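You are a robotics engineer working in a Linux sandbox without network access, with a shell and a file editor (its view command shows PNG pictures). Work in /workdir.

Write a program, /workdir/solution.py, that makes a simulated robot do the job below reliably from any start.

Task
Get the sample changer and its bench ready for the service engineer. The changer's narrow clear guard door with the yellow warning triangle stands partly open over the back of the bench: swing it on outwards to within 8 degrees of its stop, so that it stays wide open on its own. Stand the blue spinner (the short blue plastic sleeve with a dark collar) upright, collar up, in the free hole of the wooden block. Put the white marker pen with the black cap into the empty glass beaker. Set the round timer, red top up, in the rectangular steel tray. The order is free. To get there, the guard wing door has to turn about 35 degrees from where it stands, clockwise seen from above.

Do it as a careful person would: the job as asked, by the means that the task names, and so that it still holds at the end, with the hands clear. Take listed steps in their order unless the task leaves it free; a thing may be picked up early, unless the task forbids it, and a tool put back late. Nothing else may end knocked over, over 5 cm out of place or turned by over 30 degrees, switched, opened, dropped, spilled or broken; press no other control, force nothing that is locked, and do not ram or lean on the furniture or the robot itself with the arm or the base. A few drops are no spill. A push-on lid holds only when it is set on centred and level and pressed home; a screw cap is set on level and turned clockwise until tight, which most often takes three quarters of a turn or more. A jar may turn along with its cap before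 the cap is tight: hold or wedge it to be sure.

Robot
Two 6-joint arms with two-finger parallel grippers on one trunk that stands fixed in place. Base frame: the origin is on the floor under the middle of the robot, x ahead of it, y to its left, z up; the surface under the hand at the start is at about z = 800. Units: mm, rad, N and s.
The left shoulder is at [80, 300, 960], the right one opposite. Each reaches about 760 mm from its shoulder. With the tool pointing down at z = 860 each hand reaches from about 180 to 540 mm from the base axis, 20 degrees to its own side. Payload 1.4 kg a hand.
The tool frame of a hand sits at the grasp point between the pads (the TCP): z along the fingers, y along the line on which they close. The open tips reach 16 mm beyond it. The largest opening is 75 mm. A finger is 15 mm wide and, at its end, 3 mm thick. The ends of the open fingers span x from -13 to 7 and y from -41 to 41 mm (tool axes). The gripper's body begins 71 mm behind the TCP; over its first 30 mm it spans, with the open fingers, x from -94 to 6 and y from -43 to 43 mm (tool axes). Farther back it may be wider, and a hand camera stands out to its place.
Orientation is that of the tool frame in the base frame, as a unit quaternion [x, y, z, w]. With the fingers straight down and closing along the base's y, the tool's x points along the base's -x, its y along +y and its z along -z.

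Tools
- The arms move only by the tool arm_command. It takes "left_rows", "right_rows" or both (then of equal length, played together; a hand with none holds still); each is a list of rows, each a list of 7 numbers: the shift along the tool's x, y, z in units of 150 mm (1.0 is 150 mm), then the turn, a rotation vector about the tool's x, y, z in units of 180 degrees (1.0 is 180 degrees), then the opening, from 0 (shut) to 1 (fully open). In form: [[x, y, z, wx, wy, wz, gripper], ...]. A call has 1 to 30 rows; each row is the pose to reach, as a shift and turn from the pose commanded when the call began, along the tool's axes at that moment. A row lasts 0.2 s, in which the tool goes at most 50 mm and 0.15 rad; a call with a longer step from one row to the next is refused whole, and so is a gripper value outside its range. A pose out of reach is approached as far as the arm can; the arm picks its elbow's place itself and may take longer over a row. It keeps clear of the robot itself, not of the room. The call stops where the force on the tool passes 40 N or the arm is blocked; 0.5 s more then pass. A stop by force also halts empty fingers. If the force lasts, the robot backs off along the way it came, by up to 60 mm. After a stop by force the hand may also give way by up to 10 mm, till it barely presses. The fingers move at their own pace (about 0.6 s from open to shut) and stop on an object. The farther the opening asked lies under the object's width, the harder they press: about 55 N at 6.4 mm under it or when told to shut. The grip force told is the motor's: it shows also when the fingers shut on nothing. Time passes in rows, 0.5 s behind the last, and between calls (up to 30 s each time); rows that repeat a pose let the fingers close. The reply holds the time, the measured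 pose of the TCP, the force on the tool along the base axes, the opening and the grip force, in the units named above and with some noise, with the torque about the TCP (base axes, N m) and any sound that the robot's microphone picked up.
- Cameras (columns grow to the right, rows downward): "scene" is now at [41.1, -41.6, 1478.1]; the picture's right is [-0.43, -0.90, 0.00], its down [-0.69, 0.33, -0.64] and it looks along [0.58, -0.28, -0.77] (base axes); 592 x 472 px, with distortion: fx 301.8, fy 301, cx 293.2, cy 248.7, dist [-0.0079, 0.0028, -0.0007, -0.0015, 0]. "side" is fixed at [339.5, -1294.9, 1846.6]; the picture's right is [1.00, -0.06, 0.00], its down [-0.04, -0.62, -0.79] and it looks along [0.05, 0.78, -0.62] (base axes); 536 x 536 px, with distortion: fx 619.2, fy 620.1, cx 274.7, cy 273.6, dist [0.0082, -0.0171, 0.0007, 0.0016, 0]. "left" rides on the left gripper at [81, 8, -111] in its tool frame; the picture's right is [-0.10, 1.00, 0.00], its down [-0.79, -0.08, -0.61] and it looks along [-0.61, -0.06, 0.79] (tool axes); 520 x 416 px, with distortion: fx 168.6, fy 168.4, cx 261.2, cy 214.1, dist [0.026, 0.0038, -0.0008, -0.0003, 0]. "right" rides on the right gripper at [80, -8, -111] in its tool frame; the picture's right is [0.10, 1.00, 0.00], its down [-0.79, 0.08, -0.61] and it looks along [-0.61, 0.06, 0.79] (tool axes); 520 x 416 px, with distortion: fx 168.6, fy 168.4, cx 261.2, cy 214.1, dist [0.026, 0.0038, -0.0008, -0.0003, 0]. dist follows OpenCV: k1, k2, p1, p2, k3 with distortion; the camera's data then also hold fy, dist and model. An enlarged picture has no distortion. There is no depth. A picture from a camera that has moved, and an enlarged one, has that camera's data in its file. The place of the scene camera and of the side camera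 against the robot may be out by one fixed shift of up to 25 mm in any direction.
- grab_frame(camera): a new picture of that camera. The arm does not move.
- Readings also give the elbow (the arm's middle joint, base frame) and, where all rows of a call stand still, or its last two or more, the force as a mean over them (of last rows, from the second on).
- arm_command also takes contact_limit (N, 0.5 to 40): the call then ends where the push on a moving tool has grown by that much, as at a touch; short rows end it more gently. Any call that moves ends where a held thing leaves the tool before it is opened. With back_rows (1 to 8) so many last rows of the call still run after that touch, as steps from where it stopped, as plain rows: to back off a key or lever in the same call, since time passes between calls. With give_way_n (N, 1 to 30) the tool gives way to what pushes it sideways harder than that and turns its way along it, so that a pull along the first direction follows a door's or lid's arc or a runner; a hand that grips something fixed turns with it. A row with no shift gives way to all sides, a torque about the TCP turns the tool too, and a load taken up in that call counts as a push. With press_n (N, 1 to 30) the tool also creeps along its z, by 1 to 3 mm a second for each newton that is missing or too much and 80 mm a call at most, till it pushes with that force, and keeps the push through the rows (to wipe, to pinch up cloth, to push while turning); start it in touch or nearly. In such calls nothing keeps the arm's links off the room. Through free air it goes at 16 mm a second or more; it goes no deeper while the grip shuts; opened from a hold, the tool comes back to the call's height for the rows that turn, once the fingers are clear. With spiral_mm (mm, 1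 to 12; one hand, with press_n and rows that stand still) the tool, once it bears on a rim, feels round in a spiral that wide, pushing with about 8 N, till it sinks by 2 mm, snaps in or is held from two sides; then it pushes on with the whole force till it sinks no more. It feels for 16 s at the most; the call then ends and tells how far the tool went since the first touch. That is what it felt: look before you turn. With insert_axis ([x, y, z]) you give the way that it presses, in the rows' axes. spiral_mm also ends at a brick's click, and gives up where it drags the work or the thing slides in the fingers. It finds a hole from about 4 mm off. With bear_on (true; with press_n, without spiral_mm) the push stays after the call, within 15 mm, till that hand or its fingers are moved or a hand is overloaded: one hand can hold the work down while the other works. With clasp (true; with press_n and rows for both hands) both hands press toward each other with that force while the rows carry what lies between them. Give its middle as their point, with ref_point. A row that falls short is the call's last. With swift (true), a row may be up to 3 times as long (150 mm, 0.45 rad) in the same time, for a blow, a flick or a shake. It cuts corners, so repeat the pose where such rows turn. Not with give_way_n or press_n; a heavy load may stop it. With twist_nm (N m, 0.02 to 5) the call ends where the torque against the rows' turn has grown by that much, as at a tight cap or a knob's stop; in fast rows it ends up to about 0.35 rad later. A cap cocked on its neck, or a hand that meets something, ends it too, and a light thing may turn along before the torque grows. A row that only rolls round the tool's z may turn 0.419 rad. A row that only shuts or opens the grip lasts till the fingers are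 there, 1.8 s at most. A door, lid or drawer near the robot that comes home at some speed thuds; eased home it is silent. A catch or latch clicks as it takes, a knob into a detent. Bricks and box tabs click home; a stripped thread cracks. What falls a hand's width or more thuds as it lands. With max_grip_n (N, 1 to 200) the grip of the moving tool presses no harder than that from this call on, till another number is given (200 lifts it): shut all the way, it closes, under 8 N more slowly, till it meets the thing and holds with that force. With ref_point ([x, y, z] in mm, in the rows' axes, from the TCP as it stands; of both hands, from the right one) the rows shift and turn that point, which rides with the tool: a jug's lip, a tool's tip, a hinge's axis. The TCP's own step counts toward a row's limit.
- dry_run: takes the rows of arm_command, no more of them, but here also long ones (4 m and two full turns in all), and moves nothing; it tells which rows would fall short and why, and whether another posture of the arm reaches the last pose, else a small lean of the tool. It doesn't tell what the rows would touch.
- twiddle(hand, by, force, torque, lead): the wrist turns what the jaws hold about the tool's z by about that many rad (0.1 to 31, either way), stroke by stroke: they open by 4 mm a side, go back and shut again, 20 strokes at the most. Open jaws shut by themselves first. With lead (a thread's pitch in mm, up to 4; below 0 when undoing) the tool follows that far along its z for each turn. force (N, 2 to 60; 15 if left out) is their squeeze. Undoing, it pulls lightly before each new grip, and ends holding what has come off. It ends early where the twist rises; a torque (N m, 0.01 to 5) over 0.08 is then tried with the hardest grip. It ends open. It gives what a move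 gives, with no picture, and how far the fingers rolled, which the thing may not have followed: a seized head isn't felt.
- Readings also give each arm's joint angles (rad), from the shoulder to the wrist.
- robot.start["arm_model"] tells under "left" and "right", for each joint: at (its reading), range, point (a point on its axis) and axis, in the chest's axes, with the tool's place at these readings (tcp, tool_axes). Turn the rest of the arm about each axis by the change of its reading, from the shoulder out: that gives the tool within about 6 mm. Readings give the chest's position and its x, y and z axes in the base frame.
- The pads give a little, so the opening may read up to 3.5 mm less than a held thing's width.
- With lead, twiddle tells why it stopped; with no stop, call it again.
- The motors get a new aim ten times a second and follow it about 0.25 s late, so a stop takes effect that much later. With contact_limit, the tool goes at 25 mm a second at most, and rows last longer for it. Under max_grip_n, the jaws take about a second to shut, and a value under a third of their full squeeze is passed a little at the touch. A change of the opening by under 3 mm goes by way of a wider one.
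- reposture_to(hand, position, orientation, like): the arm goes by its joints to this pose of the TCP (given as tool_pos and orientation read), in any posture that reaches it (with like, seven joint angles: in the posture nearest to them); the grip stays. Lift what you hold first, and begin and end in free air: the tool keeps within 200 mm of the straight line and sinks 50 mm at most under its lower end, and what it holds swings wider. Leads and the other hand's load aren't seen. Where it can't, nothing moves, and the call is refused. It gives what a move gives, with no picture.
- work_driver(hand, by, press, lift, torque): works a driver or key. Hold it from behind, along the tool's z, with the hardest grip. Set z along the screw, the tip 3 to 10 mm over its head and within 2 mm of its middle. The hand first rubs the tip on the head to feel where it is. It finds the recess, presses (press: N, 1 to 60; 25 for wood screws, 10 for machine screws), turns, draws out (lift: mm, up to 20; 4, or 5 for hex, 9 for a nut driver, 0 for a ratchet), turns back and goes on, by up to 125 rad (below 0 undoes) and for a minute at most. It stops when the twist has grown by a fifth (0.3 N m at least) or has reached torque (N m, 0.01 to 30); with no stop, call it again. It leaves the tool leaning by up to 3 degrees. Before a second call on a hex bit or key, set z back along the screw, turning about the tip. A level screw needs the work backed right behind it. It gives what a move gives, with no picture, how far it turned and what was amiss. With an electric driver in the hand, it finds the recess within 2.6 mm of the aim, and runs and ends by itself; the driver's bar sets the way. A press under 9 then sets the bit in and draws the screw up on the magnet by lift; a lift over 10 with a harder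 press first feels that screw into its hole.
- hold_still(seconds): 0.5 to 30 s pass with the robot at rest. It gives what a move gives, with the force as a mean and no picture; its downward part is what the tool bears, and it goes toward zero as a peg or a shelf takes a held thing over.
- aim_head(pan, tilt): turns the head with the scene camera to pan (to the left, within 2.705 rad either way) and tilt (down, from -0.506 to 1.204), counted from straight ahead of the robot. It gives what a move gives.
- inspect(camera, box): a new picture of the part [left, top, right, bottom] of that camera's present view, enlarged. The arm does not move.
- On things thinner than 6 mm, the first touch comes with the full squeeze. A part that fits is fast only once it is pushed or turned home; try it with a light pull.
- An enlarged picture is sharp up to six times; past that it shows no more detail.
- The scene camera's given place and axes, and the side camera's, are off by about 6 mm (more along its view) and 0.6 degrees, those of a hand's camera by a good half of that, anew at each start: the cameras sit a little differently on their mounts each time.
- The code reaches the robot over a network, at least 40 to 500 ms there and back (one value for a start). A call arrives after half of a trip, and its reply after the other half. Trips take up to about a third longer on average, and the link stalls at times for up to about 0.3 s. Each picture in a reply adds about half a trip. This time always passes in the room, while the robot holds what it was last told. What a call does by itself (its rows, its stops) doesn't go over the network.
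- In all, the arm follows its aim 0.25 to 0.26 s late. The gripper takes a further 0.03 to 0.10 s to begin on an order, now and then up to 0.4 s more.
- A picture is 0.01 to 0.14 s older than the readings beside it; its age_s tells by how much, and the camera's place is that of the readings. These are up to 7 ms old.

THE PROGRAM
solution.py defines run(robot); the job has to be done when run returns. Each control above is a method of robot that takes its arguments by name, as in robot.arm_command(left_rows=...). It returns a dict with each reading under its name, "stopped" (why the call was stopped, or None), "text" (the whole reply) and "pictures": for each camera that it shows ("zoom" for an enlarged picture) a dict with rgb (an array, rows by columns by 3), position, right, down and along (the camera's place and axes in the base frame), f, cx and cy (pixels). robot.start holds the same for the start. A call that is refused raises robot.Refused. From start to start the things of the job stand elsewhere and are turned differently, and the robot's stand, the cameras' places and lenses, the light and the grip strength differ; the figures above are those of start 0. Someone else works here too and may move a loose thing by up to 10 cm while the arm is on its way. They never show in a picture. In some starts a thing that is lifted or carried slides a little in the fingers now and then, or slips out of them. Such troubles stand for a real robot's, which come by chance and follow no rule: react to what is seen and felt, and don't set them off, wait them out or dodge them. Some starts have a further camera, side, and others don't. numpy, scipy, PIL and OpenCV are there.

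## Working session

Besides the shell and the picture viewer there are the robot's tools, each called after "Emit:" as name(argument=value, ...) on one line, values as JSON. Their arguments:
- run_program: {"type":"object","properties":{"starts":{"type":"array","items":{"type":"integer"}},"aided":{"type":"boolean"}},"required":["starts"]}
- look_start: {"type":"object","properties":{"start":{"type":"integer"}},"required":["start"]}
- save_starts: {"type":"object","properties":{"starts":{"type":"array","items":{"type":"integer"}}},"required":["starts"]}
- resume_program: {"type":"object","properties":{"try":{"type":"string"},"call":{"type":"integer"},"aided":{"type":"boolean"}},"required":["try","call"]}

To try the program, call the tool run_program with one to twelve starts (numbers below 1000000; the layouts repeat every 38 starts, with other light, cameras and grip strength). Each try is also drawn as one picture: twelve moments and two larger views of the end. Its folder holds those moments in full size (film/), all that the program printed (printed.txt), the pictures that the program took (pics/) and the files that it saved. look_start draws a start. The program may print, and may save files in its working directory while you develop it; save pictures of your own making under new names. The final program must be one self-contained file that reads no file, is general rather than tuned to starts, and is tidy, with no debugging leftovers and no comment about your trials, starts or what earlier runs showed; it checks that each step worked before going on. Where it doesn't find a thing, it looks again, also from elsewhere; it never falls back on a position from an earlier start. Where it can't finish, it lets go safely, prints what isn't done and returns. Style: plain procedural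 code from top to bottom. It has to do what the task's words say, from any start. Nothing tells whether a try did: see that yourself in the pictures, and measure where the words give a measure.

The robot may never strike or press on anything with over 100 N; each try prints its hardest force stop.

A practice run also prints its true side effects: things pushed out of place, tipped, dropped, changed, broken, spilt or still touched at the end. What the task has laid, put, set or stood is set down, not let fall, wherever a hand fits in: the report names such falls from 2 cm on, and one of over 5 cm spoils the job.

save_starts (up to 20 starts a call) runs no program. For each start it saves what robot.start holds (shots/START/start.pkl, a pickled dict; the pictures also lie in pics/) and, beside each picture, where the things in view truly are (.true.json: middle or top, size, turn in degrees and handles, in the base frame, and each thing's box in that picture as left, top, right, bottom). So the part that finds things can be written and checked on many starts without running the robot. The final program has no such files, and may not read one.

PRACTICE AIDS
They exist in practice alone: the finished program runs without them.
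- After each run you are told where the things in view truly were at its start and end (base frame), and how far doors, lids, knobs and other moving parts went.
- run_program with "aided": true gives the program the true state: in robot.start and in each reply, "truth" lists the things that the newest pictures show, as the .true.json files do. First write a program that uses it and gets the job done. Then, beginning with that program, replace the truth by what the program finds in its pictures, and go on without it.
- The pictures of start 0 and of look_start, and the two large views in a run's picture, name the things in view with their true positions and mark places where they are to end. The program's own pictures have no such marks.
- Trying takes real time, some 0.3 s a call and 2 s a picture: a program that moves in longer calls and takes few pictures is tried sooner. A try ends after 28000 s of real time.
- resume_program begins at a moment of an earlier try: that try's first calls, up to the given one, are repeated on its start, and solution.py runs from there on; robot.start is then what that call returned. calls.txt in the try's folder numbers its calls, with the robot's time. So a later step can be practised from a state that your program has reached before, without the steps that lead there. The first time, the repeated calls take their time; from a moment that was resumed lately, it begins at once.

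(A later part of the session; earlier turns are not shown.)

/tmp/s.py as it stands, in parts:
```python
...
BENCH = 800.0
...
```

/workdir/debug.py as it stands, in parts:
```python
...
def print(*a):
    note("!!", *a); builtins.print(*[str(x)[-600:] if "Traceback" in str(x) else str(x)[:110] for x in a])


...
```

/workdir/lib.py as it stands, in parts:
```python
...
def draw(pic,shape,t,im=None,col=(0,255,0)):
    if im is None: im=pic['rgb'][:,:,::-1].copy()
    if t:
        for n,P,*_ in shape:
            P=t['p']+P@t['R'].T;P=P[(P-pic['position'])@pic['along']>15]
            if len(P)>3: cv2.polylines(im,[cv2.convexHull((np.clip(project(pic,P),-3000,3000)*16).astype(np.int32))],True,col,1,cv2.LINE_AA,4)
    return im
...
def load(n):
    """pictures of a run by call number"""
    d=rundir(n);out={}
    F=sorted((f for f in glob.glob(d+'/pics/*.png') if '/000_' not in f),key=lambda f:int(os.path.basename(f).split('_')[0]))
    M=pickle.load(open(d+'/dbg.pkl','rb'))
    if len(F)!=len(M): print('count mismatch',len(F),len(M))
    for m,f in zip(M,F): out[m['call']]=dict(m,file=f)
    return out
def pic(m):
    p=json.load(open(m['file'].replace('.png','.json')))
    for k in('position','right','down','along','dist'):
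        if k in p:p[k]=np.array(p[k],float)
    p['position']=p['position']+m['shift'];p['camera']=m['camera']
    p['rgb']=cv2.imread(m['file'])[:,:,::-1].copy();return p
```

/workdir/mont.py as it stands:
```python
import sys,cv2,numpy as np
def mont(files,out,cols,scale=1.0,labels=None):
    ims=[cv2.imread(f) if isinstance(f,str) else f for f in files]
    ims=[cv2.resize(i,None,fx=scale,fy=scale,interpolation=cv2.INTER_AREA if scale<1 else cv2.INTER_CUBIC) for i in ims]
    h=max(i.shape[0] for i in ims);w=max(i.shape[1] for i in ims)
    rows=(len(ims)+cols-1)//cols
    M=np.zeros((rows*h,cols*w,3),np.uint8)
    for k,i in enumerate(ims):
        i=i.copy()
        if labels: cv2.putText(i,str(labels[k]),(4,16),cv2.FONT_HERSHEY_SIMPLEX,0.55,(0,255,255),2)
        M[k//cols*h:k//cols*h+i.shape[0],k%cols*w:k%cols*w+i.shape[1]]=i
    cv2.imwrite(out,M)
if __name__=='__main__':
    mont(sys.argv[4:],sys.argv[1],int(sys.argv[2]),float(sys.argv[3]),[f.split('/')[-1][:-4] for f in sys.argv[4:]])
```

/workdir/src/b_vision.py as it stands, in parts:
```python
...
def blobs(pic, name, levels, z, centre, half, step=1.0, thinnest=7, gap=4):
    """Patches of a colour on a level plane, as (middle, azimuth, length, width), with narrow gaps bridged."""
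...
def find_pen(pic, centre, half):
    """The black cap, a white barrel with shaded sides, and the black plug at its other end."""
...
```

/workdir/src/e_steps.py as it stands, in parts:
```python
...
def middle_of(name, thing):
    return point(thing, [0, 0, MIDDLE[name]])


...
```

```bash
cd /workdir && cat src/b_vision.py; cat debug.py; cat t27.py; cat L S; cat lib.py
```

```text
# ---------------------------------------------------------------- shapes of the things
# A shape is a list of (colour, points of a convex part of that colour), with a height and a radius added
# where the part joins another at least as thick. A thing is a dict with its origin p and axes R.
# A rod's origin is its lower end, and its z runs up along it.

TIMER = [("red", lathe((30.5, 48), (30.5, 51), (28, 56)))]
SPINNER = [("blue", lathe((6.6, 0), (7.8, 1.2), (8.53, 3.5), (8.53, 50)), 50, 12.5)]
PEN = [("dark", lathe((7.3, 0), (8.3, 1), (8.3, 9)), 9, 8.3),
       ("dark", lathe((8.8, 86), (8.8, 132), (7.3, 135)), 86, 8.8)]
BEAKER = [("line", lathe((35, 94.5), n=72))]
BLOCK = [("wood", np.array([[sx * (115.5 - a), sy * (25.5 - b), z] for sx in (-1, 1) for sy in (-1, 1)
                            for a, b in ((4, 0), (0, 4)) for z in (0, 56.0)]))]
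HOLE_AT, HOLE_DEPTH, HOLE_RADIUS = np.array([90.0, 0.0, 56.0]), 50.0, 9.5
HOLE = [("dark", HOLE_AT + lathe((HOLE_RADIUS, 0)))]
FINGERS = [("dark", np.array([[6.7, 38, 16], [-5, 36.8, 10], [-42, 40.2, -20], [7, 55.7, -45]]) * [1, s, 1])
           for s in (-1, 1)]
SPINNER_LENGTH, PEN_LENGTH, BEAKER_HEIGHT, TRAY_HEIGHT = 74.0, 135.0, 95.0, 25.0
TRAY_HALF = np.array([100.0, 65.0])
# The door's origin is on the floor under its hinge, with x toward the free edge and y toward its back.
DOOR_SIGN = np.array([130.0, 12.0, 923.0])
DOOR_CORNER = np.array([222.0, 24.0, 1040.0])
DOOR_EDGES = np.array([[[14, 5, 873], [222, 5, 873]], [[14, 5, 893], [202, 5, 893]], [[44, 24, 893], [178, 24, 893]],
                       [[203, 5, 893], [203, 5, 1050]], [[222, 24, 873], [222, 24, 1050]],
                       [[14, 5, 873], [14, 5, 1050]]])
CONTRAST = {"red": 0.05, "blue": 0.025, "wood": 0.02, "dark": 0.04, "line": 0.03, "yellow": 0.03}


# ---------------------------------------------------------------- pictures

def project(pic, points):
    d = np.asarray(points, float) - pic["position"]
    depth = np.maximum(d @ pic["along"], 1.0)
    x, y = d @ pic["right"] / depth, d @ pic["down"] / depth
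    if "dist" in pic:
        k1, k2, p1, p2, k3 = pic["dist"]
        r = np.minimum(x * x + y * y, 6.0)
        s = 1 + r * (k1 + r * (k2 + r * k3))
        x, y = x * s + 2 * p1 * x * y + p2 * (r + 2 * x * x), y * s + p1 * (r + 2 * y * y) + 2 * p2 * x * y
    return np.stack([pic["cx"] + pic["f"] * x, pic["cy"] + pic.get("fy", pic["f"]) * y], -1)


def reframed(pic, p, R):
    """A picture with its camera given in the frame that has its origin at p and the axes R."""
    return dict(pic, position=R.T @ (pic["position"] - p), **{k: R.T @ pic[k] for k in ("right", "down", "along")})


def in_view(pic, uv, border=2):
    h, w = pic["rgb"].shape[:2]
    return (uv[..., 0] > border) & (uv[..., 0] < w - 1 - border) & (uv[..., 1] > border) & (uv[..., 1] < h - 1 - border)


def sample(image, uv):
    uv = np.clip(uv, -9, 9999).astype(np.float32)
    flat = uv.reshape(-1, uv.shape[-2], 2)
    return cv2.remap(image, flat, None, cv2.INTER_LINEAR, borderMode=cv2.BORDER_REPLICATE).reshape(uv.shape[:-1])


def colour(pic, name):
    """How strongly each pixel shows a colour, with the picture's commonest grey taken as white."""
    maps = pic.setdefault("maps", {})
    if not maps:
        rgb = pic["rgb"].astype(np.float32) + 2
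        some = rgb[::4, ::4].reshape(-1, 3)
        some = some[some[:, 1] >= 0.6 * np.percentile(some[:, 1], 90)]
        tint = np.log(some[:, [0, 2]] / some[:, [1]])
        white, cast = np.median(some, 0), np.zeros(2)
        for radius in (0.26, 0.18, 0.12, 0.07):
            grey = np.linalg.norm(tint - cast, axis=1) < radius
            if grey.any():
                white, cast = np.median(some[grey], 0), np.median(tint[grey], 0)
        r, g, b = cv2.split(cv2.GaussianBlur(rgb / white.astype(np.float32), (0, 0), 0.6))
        light = (r + g + b) / 3
        maps.update(red=r - np.maximum(g, b), blue=b - r, wood=np.minimum(r - b, 2 * (g - b)),
                    yellow=np.minimum(r, g) - b, dark=1 - np.maximum(np.maximum(r, g), b), light=light,
                    line=1 - light / cv2.morphologyEx(light, cv2.MORPH_CLOSE, np.ones((9, 9), np.uint8)))
    return maps[name]


def colour_at(pic, name, thing, points):
    return float(np.median(sample(colour(pic, name), project(pic, point(thing, points)))))


def plan_view(pic, name, z, centre, half, step):
    """A colour map redrawn on the level plane at height z, with the places of its cells."""
    x, y = (np.arange(c - h, c + h + step, step) for c, h in zip(centre, np.broadcast_to(half, 2)))
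    places = np.stack(np.broadcast_arrays(x[:, None], y[None, :], z), -1)
    uv = project(pic, places)
    image = colour(pic, name)
    pixels_a_cell = step * pic["f"] / norm(np.r_[centre[:2], z] - pic["position"])
    if pixels_a_cell > 1.5:
        image = cv2.GaussianBlur(image, (0, 0), 0.35 * pixels_a_cell)
    return sample(image, uv) * in_view(pic, uv), places


def blobs(pic, name, levels, z, centre, half, step=1.0, thinnest=7, gap=4):
    """Patches of a colour on a level plane, as (middle, azimuth, length, width), with narrow gaps bridged."""
    view, places = plan_view(pic, name, z, centre, half, step)
    found = []
    for level in levels:
        mask = cv2.morphologyEx((view > level).astype(np.uint8), cv2.MORPH_CLOSE, np.ones((gap, gap), np.uint8))
        mask = cv2.morphologyEx(mask, cv2.MORPH_OPEN, cv2.getStructuringElement(cv2.MORPH_ELLIPSE, (thinnest,) * 2))
        count, labels, stats, _ = cv2.connectedComponentsWithStats(mask)
        for k in range(1, count):
            if stats[k, cv2.CC_STAT_AREA] > 30:
                points = places[labels == k]
                spread, axes = np.linalg.eigh(np.cov(points[:, :2].T))
                width, length = np.sqrt(12 * np.maximum(spread, 0))
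                found.append((points.mean(0), azimuth(axes[:, 1]), length, width))
    return found


def silhouette(pic, points, count):
    """Points spread round the outline of a convex part, with its outward normals in the picture."""
    uv = project(pic, points)
    order = cv2.convexHull(uv.astype(np.float32), returnPoints=False)[:, 0]
    order = np.r_[order, order[0]]
    edges = np.diff(uv[order], axis=0)
    lengths = np.linalg.norm(edges, axis=1) + 1e-9
    run = np.r_[0, np.cumsum(lengths)]
    at = (np.arange(count) + 0.5) / count * run[-1]
    k = np.searchsorted(run, at) - 1
    share = ((at - run[k]) / lengths[k])[:, None]
    return (points[order[k]] * (1 - share) + points[order[k + 1]] * share,
            edges[k][:, ::-1] * [1, -1] / lengths[k, None])


def near_side(pic, points, normals, centre, axis, radius):
    """Where two parts of a rod join, the edge that shows is the near half of the joint, not the far one."""
    eye = unit(np.cross(axis, np.cross(pic["position"] - centre, axis)))
    toward, aside = (points - centre) @ eye, (points - centre) @ np.cross(axis, eye)
    hidden = (np.abs((points - centre) @ axis) < 0.01) & (toward < 0)
    along = unit(project(pic, centre + axis) - project(pic, centre))
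    return (points + np.outer(hidden * (np.sqrt(np.maximum(radius ** 2 - aside ** 2, 0)) - toward), eye),
            np.where(hidden[:, None], 2 * np.outer(normals @ along, along) - normals, normals))


def edge_offsets(pic, name, uv, normals, reach):
    """For each outline point: pixels along its normal to where the colour ends, and whether it does."""
    steps = np.arange(-reach - 1.5, reach + 1.51, 0.5)
    profile = sample(colour(pic, name), uv[:, None] + steps[:, None] * normals[:, None])
    fall = (profile[:, :-4] - profile[:, 4:]) / 2
    steps = steps[2:-2]
    peak = (fall[:, 1:-1] >= fall[:, :-2]) & (fall[:, 1:-1] >= fall[:, 2:])
    k = np.argmax(fall[:, 1:-1] * peak / (1 + (steps[1:-1] / reach) ** 2), axis=1) + 1
    rows = np.arange(len(uv))
    a, b, c = fall[rows, k - 1], fall[rows, k], fall[rows, k + 1]
    offsets = steps[k] + np.clip(0.25 * (a - c) / np.minimum(a - 2 * b + c, -1e-6), -0.5, 0.5)
    return offsets, peak[rows, k - 1] & (b > CONTRAST[name]) & in_view(pic, uv + offsets[:, None] * normals)


def fit(pics, shape, guess, shift, turn, reach=8.0):
    """Move a shape from a guess until its outlines lie on the colour edges of the pictures.

    shift and turn tell how unsure the guess is along and about each axis. The result's
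    "score" is the share of the outline in view that lies on an edge.
    """
    sigma = np.r_[np.broadcast_to(shift, 3), np.broadcast_to(turn, 3)] + 1e-6
    x = np.zeros(6)
    for stage in range(12):
        p, R = guess["p"] + x[:3], from_rotvec(x[3:]) @ guess["R"]
        normal, right, hits, seen = np.diag(sigma ** -2.0), -x / sigma ** 2, 0, 0
        for pic in pics:
            for name, points, *joint in shape:
                points = p + points @ R.T
                points = points[(points - pic["position"]) @ pic["along"] > 15]
                if len(points) < 4:
                    continue
                scale = pic["f"] / np.median((points - pic["position"]) @ pic["along"])
                span = np.ceil(np.clip(reach * scale * 0.7 ** stage, 3, 60))
                points, normals = silhouette(pic, points, 120 if name == "wood" else 60)
                if joint:
                    points, normals = near_side(pic, points, normals, p + joint[0] * R[:, 2], R[:, 2], joint[1])
                uv = project(pic, points)
                offsets, good = edge_offsets(pic, name, uv, normals, span)
                slope = np.stack([((project(pic, points + 0.1 * e) - uv) * normals).sum(1) for e in np.eye(3)], 1) * 10
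                slope = np.c_[slope, np.cross(points - p, slope)]
                width = max(0.6, span / 3 if stage < 9 else 0.0)
                weight = good / (1 + (offsets / width) ** 2) / (2.5 * width) ** 2
                normal += slope.T @ (slope * weight[:, None])
                right += slope.T @ (weight * offsets)
                hits += (good & (np.abs(offsets) < max(1.2, 0.5 * scale))).sum()
                seen += max(in_view(pic, uv).sum(), len(uv) // 2)
        x = x + np.linalg.solve(normal, right)
    return {"p": guess["p"] + x[:3], "R": from_rotvec(x[3:]) @ guess["R"], "score": hits / max(seen, 1)}


def outline_matches(pic, name, z, centre, half, outlines, contrast, step=1.5):
    """Where flat outlines, each (points, normals), lie along edges on a level plane.

    Gives the best few as (score, place, which outline).
    """
    size = int(max(np.abs(points).max() for points, _ in outlines) / step) + 2
    view, places = plan_view(pic, name, z, centre, np.asarray(half) + size * step, step)
    gx, gy = np.gradient(cv2.GaussianBlur(view, (0, 0), 0.6))
    power = gx * gx + gy * gy + contrast ** 2
    fields = [cv2.GaussianBlur(f / power, (0, 0), 1.0) for f in (gx * gx - gy * gy, 2 * gx * gy)]
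    scores = []
    for points, normals in outlines:
        cells = tuple(np.round(points / step).astype(int).T + size)
        total = 0
        for field, weights in zip(fields, (normals[:, 0] ** 2 - normals[:, 1] ** 2, 2 * normals.prod(1))):
            kernel = np.zeros((2 * size + 1, 2 * size + 1), np.float32)
            np.add.at(kernel, cells, weights / len(points))
            total = total + cv2.matchTemplate(field.astype(np.float32), kernel, cv2.TM_CCORR)
        scores.append(total)
    best, which = np.max(scores, 0), np.argmax(scores, 0)
    found = []
    for _ in range(4):
        i, j = np.unravel_index(best.argmax(), best.shape)
        found.append((float(best[i, j]), places[i + size, j + size], int(which[i, j])))
        cv2.circle(best, (int(j), int(i)), int(15 / step), -1.0, -1)
    return found


# ---------------------------------------------------------------- finding the things
# Each finder searches half a width round a centre and gives the best thing or None.

def looseness(pic):
    """How unsure the place and turn of a thing on the bench are in this picture."""
    if pic["camera"] == "scene":
        return (30, 30, 0), (0, 0, 0.5)
    return (30, 30, 12), (0.04, 0.04, 0.5)


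def best_of(things, least):
    things = [t for t in things if t["score"] >= least]
    return max(things, key=lambda t: t["score"]) if things else None


def on_bench(place):
    return np.array([place[0], place[1], BENCH])


def find_timer(pic, centre, half):
    things = []
    for middle, _, length, width in blobs(pic, "red", (0.3,), BENCH + 53, centre, half):
        if 40 < length < 80 and width > 25:
            thing = fit([pic], TIMER, {"p": on_bench(middle), "R": np.eye(3)}, *looseness(pic))
            things.append(dict(thing, score=fit([pic], TIMER, thing, 8, 0)["score"]))
    return best_of(things, 0.5)


def find_spinner(pic, centre, half):
    things = []
    for middle, angle, length, width in blobs(pic, "blue", (0.15, 0.22), BENCH + 11, centre, half):
        if 28 < length < 80 and 9 < width < 32:
            for toward in (angle, angle + np.pi):
                tip = on_bench(middle) + 8 * UP - 23 * heading(toward)
                thing = fit([pic], SPINNER, {"p": tip, "R": lying(toward, 0.09)}, *looseness(pic), reach=5)
                if along_rod(pic, "dark", thing, 12, [53, 56, 59, 62, 65]) > 0.45:
                    things.append(thing)
    return best_of(things, 0.45)


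def along_rod(pic, name, rod, radius, stations, aside=0.0):
    """A colour along a rod, on the line of its skin that faces the camera, or a line beside that."""
    axis = rod["R"][:, 2]
    across = unit(np.cross(axis, pic["position"] - rod["p"]))
    skin = rod["p"] + radius * np.cross(across, axis) + aside * across
    return float(np.median(sample(colour(pic, name), project(pic, skin + np.outer(stations, axis)))))


def find_pen(pic, centre, half):
    """The black cap, a white barrel with shaded sides, and the black plug at its other end."""
    things, barrel = [], np.arange(14, 82, 3)
    for middle, angle, length, width in blobs(pic, "dark", (0.45, 0.57, 0.68), BENCH + 9, centre, half, 1.0, 11):
        if 35 < length < 75 and 11 < width < 34:
            for toward in (angle, angle + np.pi):
                guesses = [{"p": on_bench(middle) + 9 * UP - s * heading(toward + a), "R": lying(toward + a)}
                           for s in range(98, 125, 3) for a in (-0.12, -0.06, 0, 0.06, 0.12)]
                guess = max(guesses, key=lambda g: sum(along_rod(pic, "dark", g, 7, [3, 6], a) for a in (-4, 0, 4)))
                thing = fit([pic], PEN, guess, *looseness(pic), reach=7)
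                white = along_rod(pic, "light", thing, 8, barrel)
                shade = min(along_rod(pic, "light", thing, 0, barrel, a) for a in (-9, -7.5, 7.5, 9))
                if along_rod(pic, "dark", thing, 8, [3, 4.5, 6]) > 0.35 and white > 0.7 and shade < 0.75 * white:
                    things.append(thing)
    return best_of(things, 0.4)


def find_block(pic, centre, half):
    things = []
    for middle, angle, length, width in blobs(pic, "wood", (0.1, 0.14), BENCH + 28, centre, half, 2.0, gap=19):
        if 170 < length < 330 and 40 < width < 130:
            shift, turn = looseness(pic)
            thing = fit([pic], BLOCK, {"p": on_bench(middle), "R": rot("Z", angle)}, (30, 30, 20), turn, reach=16)
            ends = [dict(thing, R=thing["R"] @ rot("Z", a)) for a in (0, np.pi)]
            things.append(max(ends, key=lambda t: colour_at(pic, "wood", t, HOLE_AT + lathe((16, 0), n=16))
                              - colour_at(pic, "blue", t, HOLE_AT + lathe((5, 24), n=8))))
    return best_of(things, 0.45)


def find_block_by_hole(pic, block):
    """The block from close by, where not all of it may show: each dark round patch is tried as its free hole."""
    hole, guesses = point(block, HOLE_AT), [block]
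    for middle, _, length, width in blobs(pic, "dark", (0.55, 0.7), hole[2], hole, 140):
        if width > 10 and length < 30 and colour_at(pic, "wood", {"p": middle, "R": np.eye(3)}, lathe((16, 0))) > 0.1:
            guesses += [dict(block, p=block["p"] + middle - hole + share * (pic["position"] - middle))
                        for share in (-0.1, 0.03, 0.15)]
    things = [fit([pic], BLOCK + HOLE, guess, 20, (0.05, 0.05, 0.15), reach=12) for guess in guesses]
    return best_of([thing for thing in things if fit([pic], HOLE, thing, 0, 0)["score"] > 0.6], 0.5)


def find_beaker(pic, centre, half):
    ring = lathe((1, 0), n=120)[:, :2]
    radii = (32.5, 34, 35.5) if pic["camera"] == "scene" else (29, 30.5, 32, 34, 36, 38, 40)
    things = []
    for score, place, _ in outline_matches(pic, "line", BENCH + BEAKER_HEIGHT, centre, half,
                                           [(r * ring, ring) for r in radii], 0.015):
        thing = fit([pic], BEAKER, {"p": on_bench(place), "R": np.eye(3)}, *looseness(pic), reach=5)
        thing["score"] *= colour_at(pic, "line", thing, lathe((34.2, 94.5), n=72)) > 0.1
        things.append(thing)
    return best_of(things, 0.4)


def rectangle(half):
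    """Points along the straight sides of a rounded rectangle, and their normals."""
    x, y = (np.arange(-h + 14, h - 14, 2.0) for h in half)
    points = [np.c_[x, np.full(len(x), s * half[1])] for s in (-1, 1)]
    points += [np.c_[np.full(len(y), s * half[0]), y] for s in (-1, 1)]
    return np.vstack(points), np.repeat([[0, 1], [1, 0]], [2 * len(x), 2 * len(y)], axis=0)


def rim_shown(pic, tray, axis, side):
    """The share of one side of the tray along which the picture has a strong edge."""
    points = np.full((12, 40, 3), TRAY_HEIGHT - 1)
    points[..., axis] = side * (TRAY_HALF[axis] + np.arange(-7, 5)[:, None])
    points[..., 1 - axis] = np.linspace(-0.8, 0.8, 40) * TRAY_HALF[1 - axis]
    light = sample(colour(pic, "light"), project(pic, point(tray, points)))
    return float(np.minimum(np.abs(light[3:] - light[:-3]) / 0.15, 1).mean(1).max())


def find_tray(pic, centre, half):
    """The rim gives the rough place; rim and floor together tell the one outline from the other."""
    rim, floor, z = rectangle(TRAY_HALF - 2), rectangle(TRAY_HALF - 6), BENCH + TRAY_HEIGHT - 1
    angles = np.arange(0, np.pi, np.pi / 45)
    outlines = [[part @ rot("Z", a)[:2, :2].T for part in rim] for a in angles]
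    things = []
    for _, place, k in outline_matches(pic, "light", z, centre, half, outlines, 0.03, 2.0):
        eye = pic["position"] - place
        turns = [rot("Z", angles[k] + a) for a in np.arange(-0.06, 0.07, 0.02)]
        both = []
        for R in turns:
            top, top_normals, low, low_normals = (part @ R[:2, :2].T for part in rim + floor)
            both.append((np.r_[top, low + (eye[:2] - low) * 22 / (eye[2] + 22)], np.r_[top_normals, low_normals]))
        score, place, k = outline_matches(pic, "light", z, place, 36, both, 0.03, 2.0)[0]
        tray = {"p": on_bench(place), "R": turns[k]}
        sides = sorted(rim_shown(pic, tray, axis, side) for axis in (0, 1) for side in (-1, 1))
        things.append(dict(tray, score=(score + sides[0] + sides[1]) / 3))
    return best_of(things, 0.55 if pic["camera"] == "scene" else 0.45)


def door_about(pic, local, place, slack):
    """The door whose frame best lies on the picture's edges, with one point of it near a given place."""
    light, things = colour(pic, "light"), []
    edges = np.linspace(DOOR_EDGES[:, 0], DOOR_EDGES[:, 1], 30, axis=1) - local
    shifts = np.array([[x, y, 0] for x in np.arange(-slack, slack + 1, 1.5) for y in np.arange(-slack, slack + 1, 1.5)])
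    for angle in np.radians(np.arange(-172, -98, 1.0)):
        R = rot("Z", angle)
        uv = project(pic, place + shifts[:, None, None] + edges @ R.T)
        across = (uv[:, :, -1:] - uv[:, :, :1])[..., ::-1] * [1, -1]
        across /= np.linalg.norm(across, axis=-1, keepdims=True)
        scores = np.minimum(np.abs(sample(light, uv + across) - sample(light, uv - across)) / 0.06, 1).mean((1, 2))
        things.append({"p": place + shifts[scores.argmax()] - R @ local, "R": R, "score": scores.max()})
    return best_of(things, 0.0)


def find_door(pic, centre, half):
    return best_of([door_about(pic, DOOR_SIGN, middle, 4.5)
                    for middle, _, length, width in blobs(pic, "yellow", (0.12,), DOOR_SIGN[2], centre, half)
                    if 20 < length < 55 and 9 < width < 36], 0.5)


def spinner_in_block(pic, block):
    """Whether a collar with its pale top stands on the block over the hole, with no blue sleeve showing under it."""
    seated = {"p": point(block, HOLE_AT) - HOLE_DEPTH * UP, "R": np.eye(3)}
    top = lathe((7, SPINNER_LENGTH), n=12)
    return (colour_at(pic, "wood", seated, top) < 0.5 * colour_at(pic, "wood", block, HOLE_AT + lathe((19, 0), n=24))
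            and colour_at(pic, "dark", seated, top) < 0.45
            and along_rod(pic, "dark", seated, 12, range(52, 67)) > 0.45
            and along_rod(pic, "blue", seated, 12, range(50, 57)) < 0.1)


def pen_in_beaker(pic, beaker):
    """Whether a pen leans in the beaker, cap up."""
    cap = lathe((4, 95), (4, 110), (4, 125), n=6)
    guesses = [{"p": beaker["p"] + 7 * UP - 20 * heading(toward), "R": rot("ZY", toward, lean)}
               for toward in circle(30) for lean in (0.15, 0.3, 0.45)]
    guesses.sort(key=lambda g: -sample(colour(pic, "dark"), project(pic, point(g, cap))).mean())
    pens = [fit([pic], PEN, guess, (8, 8, 2), 0.1) for guess in guesses[:5]]
    return best_of([pen for pen in pens if colour_at(pic, "dark", pen, cap) > 0.5
                    and norm((pen["p"] - beaker["p"])[:2]) < 33], 0.35) is not None




# ---- development only
import pickle, traceback, builtins
LINES = []


def note(*a):
    LINES.append(" ".join(str(x) for x in a))


def print(*a):
    note("!!", *a); builtins.print(*[str(x)[-600:] if "Traceback" in str(x) else str(x)[:110] for x in a])


DBG = {"pics": [], "truth": {}, "calls": 0}
np.set_printoptions(precision=1, suppress=True, linewidth=220)


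def fmt(x):
    if isinstance(x, dict) and "p" in x:
        return "{p %s x %s z %s s %.2f}" % (x["p"], x["R"][:, 0] * 57.3, x["R"][:, 2] * 57.3, x.get("score", 0))
    if isinstance(x, (float, np.floating)): return "%.2f" % x
    if isinstance(x, (list, tuple)): return "(" + " ".join(fmt(v) for v in x) + ")"
    return str(x)


def log(*a):
    note("[%d %.0f]" % (DBG["calls"], state["now"]["time"]), *[fmt(x) for x in a])


def log_move(hand, part, options, full=False):
    n = state["now"]; p, R = pose(hand)
    note("    #%d mv %s n%d to %s err %s rot %.1f F %s open %.1f %s %s" % (DBG["calls"], hand[0], len(part), part[-1][0], p - part[-1][0], 57.3 * norm(to_rotvec(R.T @ part[-1][1])),
          np.array(n[hand + "_ft_force"]), n[hand + "_opening"], options or "", n["stopped"] or ""))
    extra = [l for l in n["text"].split("\n") if not l.startswith(("left_", "right_", "chest", "time", "head")) and "joints allow" not in l]
    if extra: note("       ", extra)


def log_pic(pic, camera, shift):
    DBG["pics"].append(dict(call=DBG["calls"], camera=camera, shift=shift, pose=None if camera == "scene" else pose(camera), things=dict(things), held=(state.get("in hand"), state["held"].get(camera)), truth=dict(DBG["truth"])))


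NAMES = {"timer": "kitchen timer", "tray": "parts tray", "spinner": "spare spinner", "pen": "marker pen", "beaker": "lab beaker"}


def log_things(names):
    for n in names:
        t = DBG["truth"].get(NAMES.get(n)); c = things.get(n)
        log("seen", n, c, "err", None if not (t and c) else (middle_of(n, c) - t["centre"])[:2])


def log_grasp(name, hand):
    t = DBG["truth"].get(NAMES[name])
    log("grasp", name, pose(hand)[0], "truth", t and t["centre"])


def log_extra(hand):
    grab(hand)


def log_insert(hand):
    t = DBG["truth"].get("spare spinner"); h = DBG["truth"].get("free spinner block hole")
    if t and h: log("truth spinner", np.array(t["centre"]) - h["top"], t["tilt"], t["yaw"], t["foot_top_z"])


class Spy:
    def __init__(self, robot): self.r = robot; self.Refused = robot.Refused; self.start = robot.start
    def __getattr__(self, k):
        def call(**a):
            DBG["calls"] += 1
            r = getattr(self.r, k)(**a)
            for t in r.get("truth") or []: DBG["truth"][t["name"]] = t
            if k == "dry_run" and "fall short" in r["text"]: note("    dry:", r["text"][:300])
            return r
        return call


def log_start(robot):
    DBG.update(pics=[], truth={t["name"]: t for t in robot.start.get("truth") or []}, calls=0)
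    state["robot"] = Spy(robot)


_run = run


def run(robot):
    try:
        _run(robot)
    except Exception:
        print(traceback.format_exc())
    pickle.dump(DBG["pics"], open("dbg.pkl", "wb"))
    open("log.txt", "w").write("\n".join(LINES) + "\n"); LINES.clear()
import re,glob,numpy as np,sys
np.set_printoptions(precision=1,suppress=True,linewidth=200)
v=lambda s:np.array(s.split(),float)
for f in sorted(glob.glob('runs/0*/log.txt')):
    if int(f[5:8])<int(sys.argv[1]): continue
    E=[];hand='';press=[]
    for l in open(f):
        if m:=re.search(r'plan \(\S+ spinner (\w+)',l): hand=m[1][0]
        if m:=re.search(r'placing \S+ (\S+)',l): az=np.radians(float(m[1]))
        if m:=re.search(r'near spinner .* z \[([^\]]*)\]',l): rise=v(m[1])[2]
        if m:=re.search(r'confirm block \(\[[^\]]*\] \[([^\]]*)\]',l): bt=v(m[1])[:2]
        if m:=re.search(r'hole .* gap \[([^\]]*)\] \[([^\]]*)\]',l): g=v(m[1]);gt=v(m[2]);press=[]
        if m:=re.search(r'truth spinner \[([^\]]*)\] (\d+)',l):
            d=np.array([np.cos(az),np.sin(az)]);t=v(m[1]);E.append([t[:2]@d,np.array([g[1],-g[0]])@d,t[2]-87-g[2],int(m[2]),np.array([gt[1],-gt[0]])@d])
        if m:=re.search(r'mv .* err \[([^\]]*)\] rot (\S+) .*press',l): press.append(v(m[1]))
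        if (m:=re.search(r'depth (\S+)',l)) and E:
            E=np.array(E);print(f[5:16],hand,'az %3.0f'%np.degrees(az),'centre-gap %.1f'%(E[:,0]-E[:,1]).mean(),'dz %.1f'%E[:,2].mean(),'tilt %.1f est %.1f'%(E[-3:,3].mean(),E[-3:,4].mean()),'rise %.1f blocktilt %.1f'%(rise,bt@d),'| last gap',g,'drift %.1f'%(press[0][:2]@d if press else 0),'depth',m[1]);E=[]
#!/bin/bash
# L RUN START [pattern] : compact log
f=$(ls -d /workdir/runs/$(printf %03d $1)_start$2)/log.txt
if [ -z "$3" ]; then grep -v "^    #" $f | grep -v "way room" | cut -c1-210; else sed -n "$3p" $f | cut -c1-210; fi
#!/bin/bash
# S RUN [START] : key lines
for d in $(ls -d /workdir/runs/$(printf %03d $1)_start${2:-*}); do echo "== $d"; grep -E "^!!|plan|confirm|depth|foot|door .*\} [0-9]" $d/log.txt | sed -E 's/ x \[[^]]*\] z \[[^]]*\] s [0-9.]*//; s/\] +\[[^]]*\] /] /' | cut -c1-110; done
import glob,pickle,time,json,sys,os
log=lambda *a:(print('   ',*[round(x,2) if isinstance(x,float) else x for x in a]) if os.environ.get('V') else None)
for f in sorted(glob.glob('/workdir/src/[a-e]_*.py')): exec(''.join(l for l in open(f) if not l.strip().startswith('log_')))
np.set_printoptions(precision=1,suppress=True,linewidth=200)
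from mont import mont
def draw(pic,shape,t,im=None,col=(0,255,0)):
    if im is None: im=pic['rgb'][:,:,::-1].copy()
    if t:
        for n,P,*_ in shape:
            P=t['p']+P@t['R'].T;P=P[(P-pic['position'])@pic['along']>15]
            if len(P)>3: cv2.polylines(im,[cv2.convexHull((np.clip(project(pic,P),-3000,3000)*16).astype(np.int32))],True,col,1,cv2.LINE_AA,4)
    return im
TRAY=[('x',np.array([[a*100,b*65,25.] for a in(-1,1) for b in(-1,1)]))]
ALL=dict(timer=TIMER,spinner=SPINNER,pen=PEN,beaker=BEAKER,tray=TRAY,block=BLOCK+HOLE)
def rundir(n): return glob.glob('/workdir/runs/%03d_*'%n)[0] if isinstance(n,int) else '/workdir/runs/%03d_start%d'%n
def load(n):
    """pictures of a run by call number"""
    d=rundir(n);out={}
    F=sorted((f for f in glob.glob(d+'/pics/*.png') if '/000_' not in f),key=lambda f:int(os.path.basename(f).split('_')[0]))
    M=pickle.load(open(d+'/dbg.pkl','rb'))
    if len(F)!=len(M): print('count mismatch',len(F),len(M))
    for m,f in zip(M,F): out[m['call']]=dict(m,file=f)
    return out
def pic(m):
    p=json.load(open(m['file'].replace('.png','.json')))
    for k in('position','right','down','along','dist'):
        if k in p:p[k]=np.array(p[k],float)
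    p['position']=p['position']+m['shift'];p['camera']=m['camera']
    p['rgb']=cv2.imread(m['file'])[:,:,::-1].copy();return p
```

```bash
cd /workdir && ./L 19 28 | head -90; python3 t27.py 16
```

```text
[0 0] mount left [0.5 1.5 0.7] 0.55
[0 0] mount right [-1.2  3.9 -3.4] 0.59
    dry: left hand would fall short: row 1, 2, 3, 4, 5 (row 1: the arm would meet the robot's body; short by 21.0 mm and 0.0 rad; another posture of the arm reaches the last pose)
    dry: right hand would fall short: row 1, 2, 3, 4, 5 (row 1: the arm would meet the robot's body; short by 19.0 mm and 0.0 rad; another posture of the arm reaches the last pose)
[15 19] row {p [522.3  57.1 800. ] x [ -0.5 -57.3  -0. ] z [-0.  -0.  57.3] s 0.86}
[23 19] seen timer {p [ 375.7 -145.   800. ] x [57.2  2.8  0. ] z [-0.   0.  57.3] s 1.00} err [1.7 8. ]
[23 19] seen tray {p [ 280.3 -330.9  800. ] x [47.  32.7  0. ] z [ 0.   0.  57.3] s 0.87} err [0.3 9.1]
[23 19] seen spinner {p [352.   58.2 808. ] x [ -5.1   0.2 -57.1] z [-57.    1.8   5.2] s 0.82} err [2.2 8.3]
[23 19] seen pen {p [274.7 246.8 809. ] x [  0.    0.  -57.3] z [ -0.2 -57.3  -0. ] s 0.71} err [4.5 9.8]
[23 19] seen beaker {p [400.2 314.1 800. ] x [57.1  4.6  0. ] z [-0.  -0.  57.3] s 0.62} err [6.2 9.1]
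[24 19] seen tray {p [ 282.3 -330.9  800. ] x [47.  32.7  0. ] z [ 0.   0.  57.3] s 0.87} err [2.3 9.1]
[25 19] seen timer {p [ 375.6 -145.2  800. ] x [57.3  1.4  0. ] z [-0.   0.  57.3] s 0.97} err [1.6 7.8]
[26 19] seen block {p [522.4  57.1 800. ] x [ -0.5 -57.3   0. ] z [ 0.   0.  57.3] s 0.86} err None
[28 19] seen spinner {p [352.   58.2 808. ] x [ -5.1   0.2 -57.1] z [-57.    1.8   5.2] s 0.67} err [2.2 8.3]
[29 19] seen beaker {p [400.2 314.1 800. ] x [57.2  3.6  0. ] z [-0.  -0.  57.3] s 0.63} err [6.2 9.1]
[31 19] seen pen {p [274.8 246.8 809. ] x [  0.    0.  -57.3] z [ -0.2 -57.3  -0. ] s 0.72} err [4.6 9.8]
[31 19] plan (1.06 timer right 2.09 -0.30 None)
[35 32] far timer {p [ 376.9 -134.2  807.8] x [57.  -5.   2.4] z [-2.7 -3.5 57.1] s 1.00} shift [-1.2  7.7  0. ]
[38 34] near timer {p [ 375.4 -133.   807.9] x [56.8 -7.2  2.6] z [-3.2 -4.3 57. ] s 1.00} [-1.9  0.4  0. ]
[40 35] near timer {p [ 374.9 -133.5  808.1] x [56.8 -7.5  2.6] z [-3.2 -4.3 57. ] s 1.00} [-0.6 -0.5  0.2]
[41 37] grasp timer [ 371.3 -137.5  830.8] truth (374.00 -153.00 817.00)
[45 41] in hand timer [ -9.2  -0.  -28.6] -19.43 -> [-10.3  -3.4 -28.4] [-19.3  -2.6] (0.50 0.25 0.27 0.20 0.28 -0.05 -0.03 -0.10)
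[45 41] placing 1.15 -60.00 0 50.37
[49 44] in hand timer [-10.3  -3.4 -28.4] -19.32 -> [-10.5  -3.4 -28.4] [-19.3  -2.7] (0.50 0.30 0.35 0.17 0.25 -0.05 -0.05 -0.08)
[49 44] confirm tray ([ 6. -8.  0.] [ 0.   0.  57.3] 0.60)
[53 52] in hand timer [-10.5  -3.4 -28.4] -19.30 -> [-10.9  -3.3 -28.4] [-19.1  -2.8] (0.50 0.30 0.37 0.18 0.23 0.40 -0.10 -0.10)
[53 52] foot [ 287.8 -331.7  813.5]
[59 60] seen tray {p [ 279.1 -323.2  800. ] x [47.  32.7  0. ] z [ 0.   0.  57.3] s 0.83} err [-0.9 16.8]
[60 60] seen timer {p [ 290.1 -318.2  800. ] x [56.6 -9.   0. ] z [-0.   0.  57.3] s 0.98} err [ 1.1 13.8]
[61 60] seen block {p [521.2  64.7 800. ] x [ -0.5 -57.3   0. ] z [-0.   0.  57.3] s 0.85} err None
[63 60] seen spinner {p [350.8  65.8 808. ] x [ -5.1   0.2 -57.1] z [-57.    1.8   5.2] s 0.65} err [ 0.9 16. ]
[64 60] seen beaker {p [399.  321.8 800. ] x [57.2  3.9  0. ] z [-0.  -0.  57.3] s 0.62} err [ 5.  16.8]
[66 60] seen pen {p [273.6 254.5 809. ] x [  0.    0.  -57.3] z [ -0.2 -57.3  -0. ] s 0.74} err [ 3.3 17.5]
[66 60] plan (0.65 pen left 0.00 -0.30 {p [271.6 364.5 809. ] x [  0.    0.  -57.3] z [ -0.2 -57.3  -0. ] s 0.74})
!! pen: it is not where it was seen
[76 83] seen tray {p [ 279.1 -323.2  800. ] x [47.  32.7  0. ] z [ 0.   0.  57.3] s 0.83} err [-0.9 16.8]
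[77 83] seen timer {p [ 289.9 -318.1  800. ] x [56.5 -9.3  0. ] z [-0.   0.  57.3] s 0.98} err [ 0.9 13.9]
[78 83] seen block {p [521.3  64.8 800. ] x [ -0.5 -57.3  -0. ] z [-0.  -0.  57.3] s 0.85} err None
[80 83] seen spinner {p [350.8  65.9 808. ] x [ -5.1   0.2 -57.1] z [-57.    1.8   5.2] s 0.68} err [ 1. 16.]
[81 83] seen beaker {p [399.  321.8 800. ] x [57.2  3.7  0. ] z [-0.  -0.  57.3] s 0.62} err [ 5.  16.8]
[83 83] seen pen {p [273.6 254.5 809. ] x [  0.    0.  -57.3] z [ -0.2 -57.3  -0. ] s 0.72} err [ 3.3 17.5]
[83 83] plan (0.57 pen right 3.14 -0.30 {p [453.6  15.1 809. ] x [  0.    0.  -57.3] z [-49.7 -28.4  -0. ] s 0.72})
!! pen: it is not where it was seen
[93 110] seen tray {p [ 279.1 -323.2  800. ] x [47.  32.7  0. ] z [ 0.   0.  57.3] s 0.83} err [-0.9 16.8]
[94 110] seen timer {p [ 289.8 -318.2  800. ] x [56.5 -9.7  0. ] z [-0.   0.  57.3] s 1.00} err [ 0.8 13.8]
[95 110] seen block {p [521.1  64.7 800. ] x [ -0.4 -57.3  -0. ] z [-0.  -0.  57.3] s 0.86} err None
[97 110] seen spinner {p [350.8  65.9 808. ] x [ -5.1   0.2 -57.1] z [-57.    1.8   5.2] s 0.67} err [ 1.  16.1]
[98 110] seen beaker {p [399.  321.8 800. ] x [57.2  3.1  0. ] z [-0.  -0.  57.3] s 0.62} err [ 5.  16.8]
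[100 110] seen pen {p [273.6 254.5 809. ] x [  0.    0.  -57.3] z [ -0.2 -57.3  -0. ] s 0.73} err [ 3.3 17.5]
[100 110] plan (0.56 spinner left 3.14 0.00 {p [346.9 125.6 808. ] x [ -2.7  -4.4 -57.1] z [-30.1 -48.5   5.2] s 0.67})
[105 120] far spinner {p [343.3  61.3 797.9] x [ -6.9  -0.2 -56.9] z [-56.9  -1.4   6.9] s 0.90} shift [-7.3 -8.3 -0. ]
[108 123] near spinner {p [345.8  62.6 802. ] x [ -8.9   0.  -56.6] z [-56.6  -1.    8.9] s 0.85} [2.8 1.8 6.5]
[110 124] near spinner {p [346.8  63.7 802.5] x [ -9.1   0.1 -56.6] z [-56.6  -1.2   9.1] s 0.85} [1.1 0.8 0.8]
[112 126] grasp spinner [278.9  63.1 819.5] truth (313.00 51.00 811.00)
[116 130] in hand spinner [-0.8  0.   6.2] 80.83 -> [-5.3 -1.5  7.8] [80.8 -0.1] (0.73 0.30 0.42 0.18 0.20 0.63 0.63 0.27)
[128 152] seen tray {p [ 271.8 -331.5  800. ] x [47.  32.7  0. ] z [ 0.   0.  57.3] s 0.83} err [-8.2  8.5]
[129 152] seen timer {p [ 282.6 -326.5  800. ] x [56.5 -9.3  0. ] z [-0.   0.  57.3] s 0.98} err [-6.4  5.5]
[130 152] seen block {p [514.   56.4 800. ] x [ -0.5 -57.3  -0. ] z [-0.  -0.  57.3] s 0.86} err None
[132 152] seen spinner {p [344.5 124.2 808. ] x [ -3.2  -4.  -57.1] z [-35.7 -44.5   5.2] s 0.73} err [-5.5  7.4]
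[133 152] seen beaker {p [391.7 313.5 800. ] x [57.2  3.1  0. ] z [-0.  -0.  57.3] s 0.60} err [-2.3  8.5]
[135 152] seen pen {p [266.3 246.2 809. ] x [  0.    0.  -57.3] z [ -0.2 -57.3  -0. ] s 0.74} err [-3.9  9.2]
[135 152] plan (0.93 spinner left 0.00 0.52 None)
[140 166] far spinner {p [342.2 143.6 800. ] x [ -1.9  -3.  -57.2] z [-33.3 -46.5   3.6] s 1.00} shift [ 0.5 17.1 -0. ]
[143 168] near spinner {p [348.1 141.9 800.7] x [ -1.7  -2.8 -57.2] z [-32.9 -46.8   3.3] s 1.00} [ 6.4 -2.1  0.4]
[146 170] near spinner {p [347.8 140.5 801.9] x [ -1.8  -2.8 -57.2] z [-33.  -46.7   3.4] s 1.00} [-0.5 -1.3  1.3]
[152 176] grasp spinner [310.4  83.6 814.3] truth (327.00 88.00 812.00)
[156 180] in hand spinner [-4.1 -0.   7.3] -56.53 -> [-1.  -0.8  9.2] [-56.5  -0.5] (0.98 0.73 0.90 0.67 0.62 0.88 0.40 0.27)
[156 180] placing 1.16 15.00 45 55.39
[161 188] confirm block ([ -0.4 -12.7 -19.3] [ 4.1  0.4 57.1] 0.88)
[161 188] in hand spinner [-1.  -0.8  9.2] -56.54 -> [-2.1 -1.4  9.3] [-56.5  -0.5] (0.98 0.75 0.72 0.65 0.60 0.48 0.33 0.17)
[164 191] in hand spinner [-2.1 -1.4  9.3] -56.52 -> [-1.1 -0.7  8. ] [-56.5  -0.3] (0.98 0.68 0.72 0.62 0.50 0.45 0.38 0.17)
[164 191] hole [518.3 -30.1 843.3] 1.00 gap [-1.3 -0.5 37.5] [-0.4 -0.2]
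[164 191] truth spinner [ -5.   0. 126.] 4 146.00 (894.00 970.00)
[166 192] in hand spinner [-1.1 -0.7  8. ] -56.48 -> [-1.3 -0.6  8.2] [-56.4  -0.5] (0.97 0.68 0.70 0.60 0.48 0.42 0.42 0.17)
[166 192] hole [518.4 -30.2 843.5] 1.00 gap [ 1.3  2.  33.6] [-0.7 -0.6]
[166 192] truth spinner [ -3.  -2. 123.] 4 146.00 (890.00 967.00)
[168 194] in hand spinner [-1.3 -0.6  8.2] -56.44 -> [-1.3 -0.5  8.1] [-56.4  -0.4] (0.98 0.68 0.68 0.65 0.47 0.48 0.32 0.17)
[168 194] hole [519.7 -30.4 843.5] 1.00 gap [-3.2 -2.5 10.6] [0.1 0.1]
[168 194] truth spinner [-6.  2. 99.] 4 146.00 (867.00 943.00)
[170 195] in hand spinner [-1.3 -0.5  8.1] -56.40 -> [-1.4 -0.5  8. ] [-56.4  -0.4] (0.98 0.68 0.73 0.60 0.47 0.47 0.42 0.18)
[170 195] hole [519.2 -31.1 843.4] 1.00 gap [ 0.8  1.  16.8] [-0.6 -0.5]
[170 195] truth spinner [ -3.  -2. 105.] 4 146.00 (873.00 950.00)
[172 196] in hand spinner [-1.4 -0.5  8. ] -56.36 -> [-1.5 -0.4  8. ] [-56.3  -0.5] (0.97 0.70 0.65 0.62 0.47 0.52 0.50 0.18)
[172 196] hole [519.6 -31.1 843.2] 1.00 gap [ 0.2  0.2 10.7] [-0.3 -0.4]
[172 196] truth spinner [-4. -1. 99.] 4 146.00 (867.00 943.00)
[174 198] in hand spinner [-1.5 -0.4  8. ] -56.32 -> [-1.2 -0.5  7.8] [-56.3  -0.6] (0.95 0.70 0.63 0.63 0.57 0.58 0.33 0.20)
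[174 198] hole [519.5 -31.4 843.2] 0.78 gap [-0.3 -0.4  5.2] [-0.2 -0.4]
[174 198] truth spinner [-4.  0. 94.] 4 146.00 (862.00 938.00)
[176 208] depth 35.28
[185 224] seen tray {p [ 272.4 -314.4  800. ] x [47.  32.7  0. ] z [ 0.   0.  57.3] s 0.82} err [-7.6 25.6]
017_start0/ r az  38 centre-gap -3.1 dz 2.2 tilt 1.0 est 0.0 rise 4.3 blocktilt -0.8 | last gap [ 0.8 -0.3  4.5] drift 9.0 depth 2.91
017_start0/ r az  45 centre-gap -4.1 dz 2.6 tilt 1.0 est -1.1 rise 4.3 blocktilt -0.3 | last gap [ 0.3 -0.9  2.7] drift 7.1 depth 3.35
017_start0/ r az  45 centre-gap -4.8 dz 2.4 tilt 1.0 est -1.1 rise 4.3 blocktilt -0.1 | last gap [0.  0.9 3.4] drift 6.8 depth 3.18
017_start0/ r az  30 centre-gap -4.2 dz 2.4 tilt 1.0 est 0.1 rise 4.4 blocktilt -0.9 | last gap [0.7 0.1 5.9] drift 7.4 depth 3.28
017_start0/ r az  38 centre-gap -4.4 dz 3.0 tilt 1.0 est -1.2 rise 4.4 blocktilt -0.3 | last gap [-0.3 -1.2  0.6] drift 8.5 depth 3.98
017_start0/ r az  38 centre-gap -3.7 dz 1.6 tilt 1.0 est -0.6 rise 4.4 blocktilt -1.3 | last gap [0.  0.6 5.7] drift 6.1 depth 2.66
017_start0/ r az  45 centre-gap -5.5 dz 2.7 tilt 2.0 est -0.2 rise 4.2 blocktilt -0.4 | last gap [-0.3  0.9  2.1] drift 5.4 depth 3.51
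017_start2/ r az  45 centre-gap -5.7 dz 3.8 tilt 2.0 est -1.2 rise 5.2 blocktilt -3.1 | last gap [ 0.1 -0.3  5.1] drift 5.2 depth 4.99
017_start2/ r az  38 centre-gap -6.3 dz 4.0 tilt 1.0 est -1.5 rise 5.2 blocktilt -3.3 | last gap [ 0.2 -0.3  4.7] drift 6.5 depth 4.90
017_start2/ r az  38 centre-gap -5.4 dz 4.1 tilt 2.0 est -0.9 rise 5.2 blocktilt -2.9 | last gap [-0.2  0.   1.6] drift 3.5 depth 54.22
018_start0/ r az  38 centre-gap -2.5 dz 1.5 tilt 2.0 est -0.2 rise 2.7 blocktilt -0.7 | last gap [-0.4  0.3  5.9] drift 3.4 depth 50.91
018_start13 r az  38 centre-gap -3.6 dz 1.7 tilt 4.0 est -1.1 rise 1.9 blocktilt -1.3 | last gap [-0.5  0.8  2. ] drift 3.6 depth 50.85
018_start2/ r az  38 centre-gap -4.0 dz 1.7 tilt 3.7 est -1.7 rise 2.3 blocktilt -3.4 | last gap [ 0.1 -0.1  7.5] drift 2.4 depth 51.29
018_start31 r az  38 centre-gap -3.3 dz 1.3 tilt 3.0 est -0.1 rise 1.5 blocktilt -0.3 | last gap [0.4 0.5 5.1] drift 2.8 depth 50.61
019_start15 r az  45 centre-gap -3.9 dz 2.1 tilt 2.0 est -0.3 rise 0.9 blocktilt -0.0 | last gap [-0.3 -0.3  5.7] drift 4.3 depth 51.63
019_start20 r az   7 centre-gap -2.6 dz 1.2 tilt 2.3 est 0.3 rise 0.1 blocktilt 0.2 | last gap [-0.1 -0.1  2.6] drift 7.8 depth 2.08
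019_start20 r az   7 centre-gap 0.4 dz 1.2 tilt 3.0 est -0.6 rise 0.1 blocktilt -0.0 | last gap [ 0.6 -0.3 -0.2] drift 7.2 depth 2.64
019_start20 r az   7 centre-gap -5.1 dz 1.2 tilt 2.0 est 0.2 rise 0.1 blocktilt 0.2 | last gap [-0.1  0.4  3.6] drift 2.6 depth 44.55
019_start25 r az  38 centre-gap -3.6 dz 2.2 tilt 2.0 est 0.3 rise 2.5 blocktilt -1.1 | last gap [-0.8  0.1  5.1] drift 3.8 depth 52.08
019_start28 l az  15 centre-gap -4.2 dz 1.6 tilt 4.0 est -0.3 rise 3.4 blocktilt 4.1 | last gap [-0.3 -0.4  5.2] drift 5.2 depth 35.28
019_start32 r az  38 centre-gap -4.5 dz 2.1 tilt 3.0 est -0.5 rise 3.5 blocktilt -1.4 | last gap [-0.4 -0.2  5.3] drift 1.2 depth 50.76
019_start34 r az  30 centre-gap -7.2 dz 6.0 tilt 3.0 est -0.6 rise 3.2 blocktilt -0.8 | last gap [-0.1 -0.3  4.7] drift 4.4 depth 54.76
019_start4/ l az  22 centre-gap -3.2 dz 1.8 tilt 3.0 est -0.7 rise 0.5 blocktilt -2.3 | last gap [ 0.7 -0.6  5.8] drift 0.0 depth 52.07
019_start8/ r az  38 centre-gap -4.6 dz 2.9 tilt 3.0 est -0.0 rise 3.2 blocktilt -2.2 | last gap [-0.9  0.   2.4] drift 1.4 depth 52.69
```

```bash
cd /workdir && cat > t28.py <<'E'
from lib import *
M=load((19,28))
ks=[k for k in M if M[k]['camera']!='scene' and 66<k<95]
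print(ks)
ims=[]
for k in ks:
    m=M[k];P=pic(m);t=m['things']['pen'];place=middle_of('pen',t)
    print(k,m['camera'],find_pen(P,place,127))
    print([(b[0],round(b[1],2),round(b[2]),round(b[3])) for b in blobs(P, "dark", (0.45, 0.57, 0.68), BENCH + 9, place, 127, 1.0, 11)])
    ims.append(draw(P,PEN,t))
cv2.imwrite('v/a.png',np.hstack(ims))
E
python3 t28.py
```

```text
[71, 88]
71 left None
[(array([157.1, 145.8, 809. ]), 1.5, 126, 22), (array([256.9, 134.8, 809. ]), 1.58, 47, 19), (array([280.4,  73.3, 809. ]), -3.07, 29, 23), (array([156.1, 141.1, 809. ]), 1.51, 114, 22), (array([256.9, 134.4, 809. ]), 1.61, 46, 18), (array([279.2,  72. , 809. ]), 1.32, 20, 19), (array([155.6, 139.3, 809. ]), 1.51, 112, 21), (array([257.9, 121. , 809. ]), 1.49, 20, 15), (array([276.5,  72.6, 809. ]), 1.53, 13, 10)]
88 right None
[(array([149.8, 203.6, 809. ]), 1.61, 59, 8), (array([164.2, 283.3, 809. ]), 1.95, 65, 26), (array([260.7, 169.3, 809. ]), 1.6, 65, 20), (array([255.3, 311.9, 809. ]), 0.0, 9, 7), (array([353.9, 290. , 809. ]), 1.15, 63, 26), (array([149.8, 202.3, 809. ]), 1.61, 57, 8), (array([164.1, 283.5, 809. ]), 1.96, 65, 26), (array([260.9, 170.2, 809. ]), 1.61, 63, 19), (array([354. , 290.1, 809. ]), 1.15, 62, 25), (array([149.7, 201.5, 809. ]), 1.61, 55, 8), (array([156.5, 291.3, 809. ]), 1.76, 46, 19), (array([261.8, 144.3, 809. ]), 2.7, 16, 12), (array([360.6, 295.1, 809. ]), 1.12, 51, 16)]
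```

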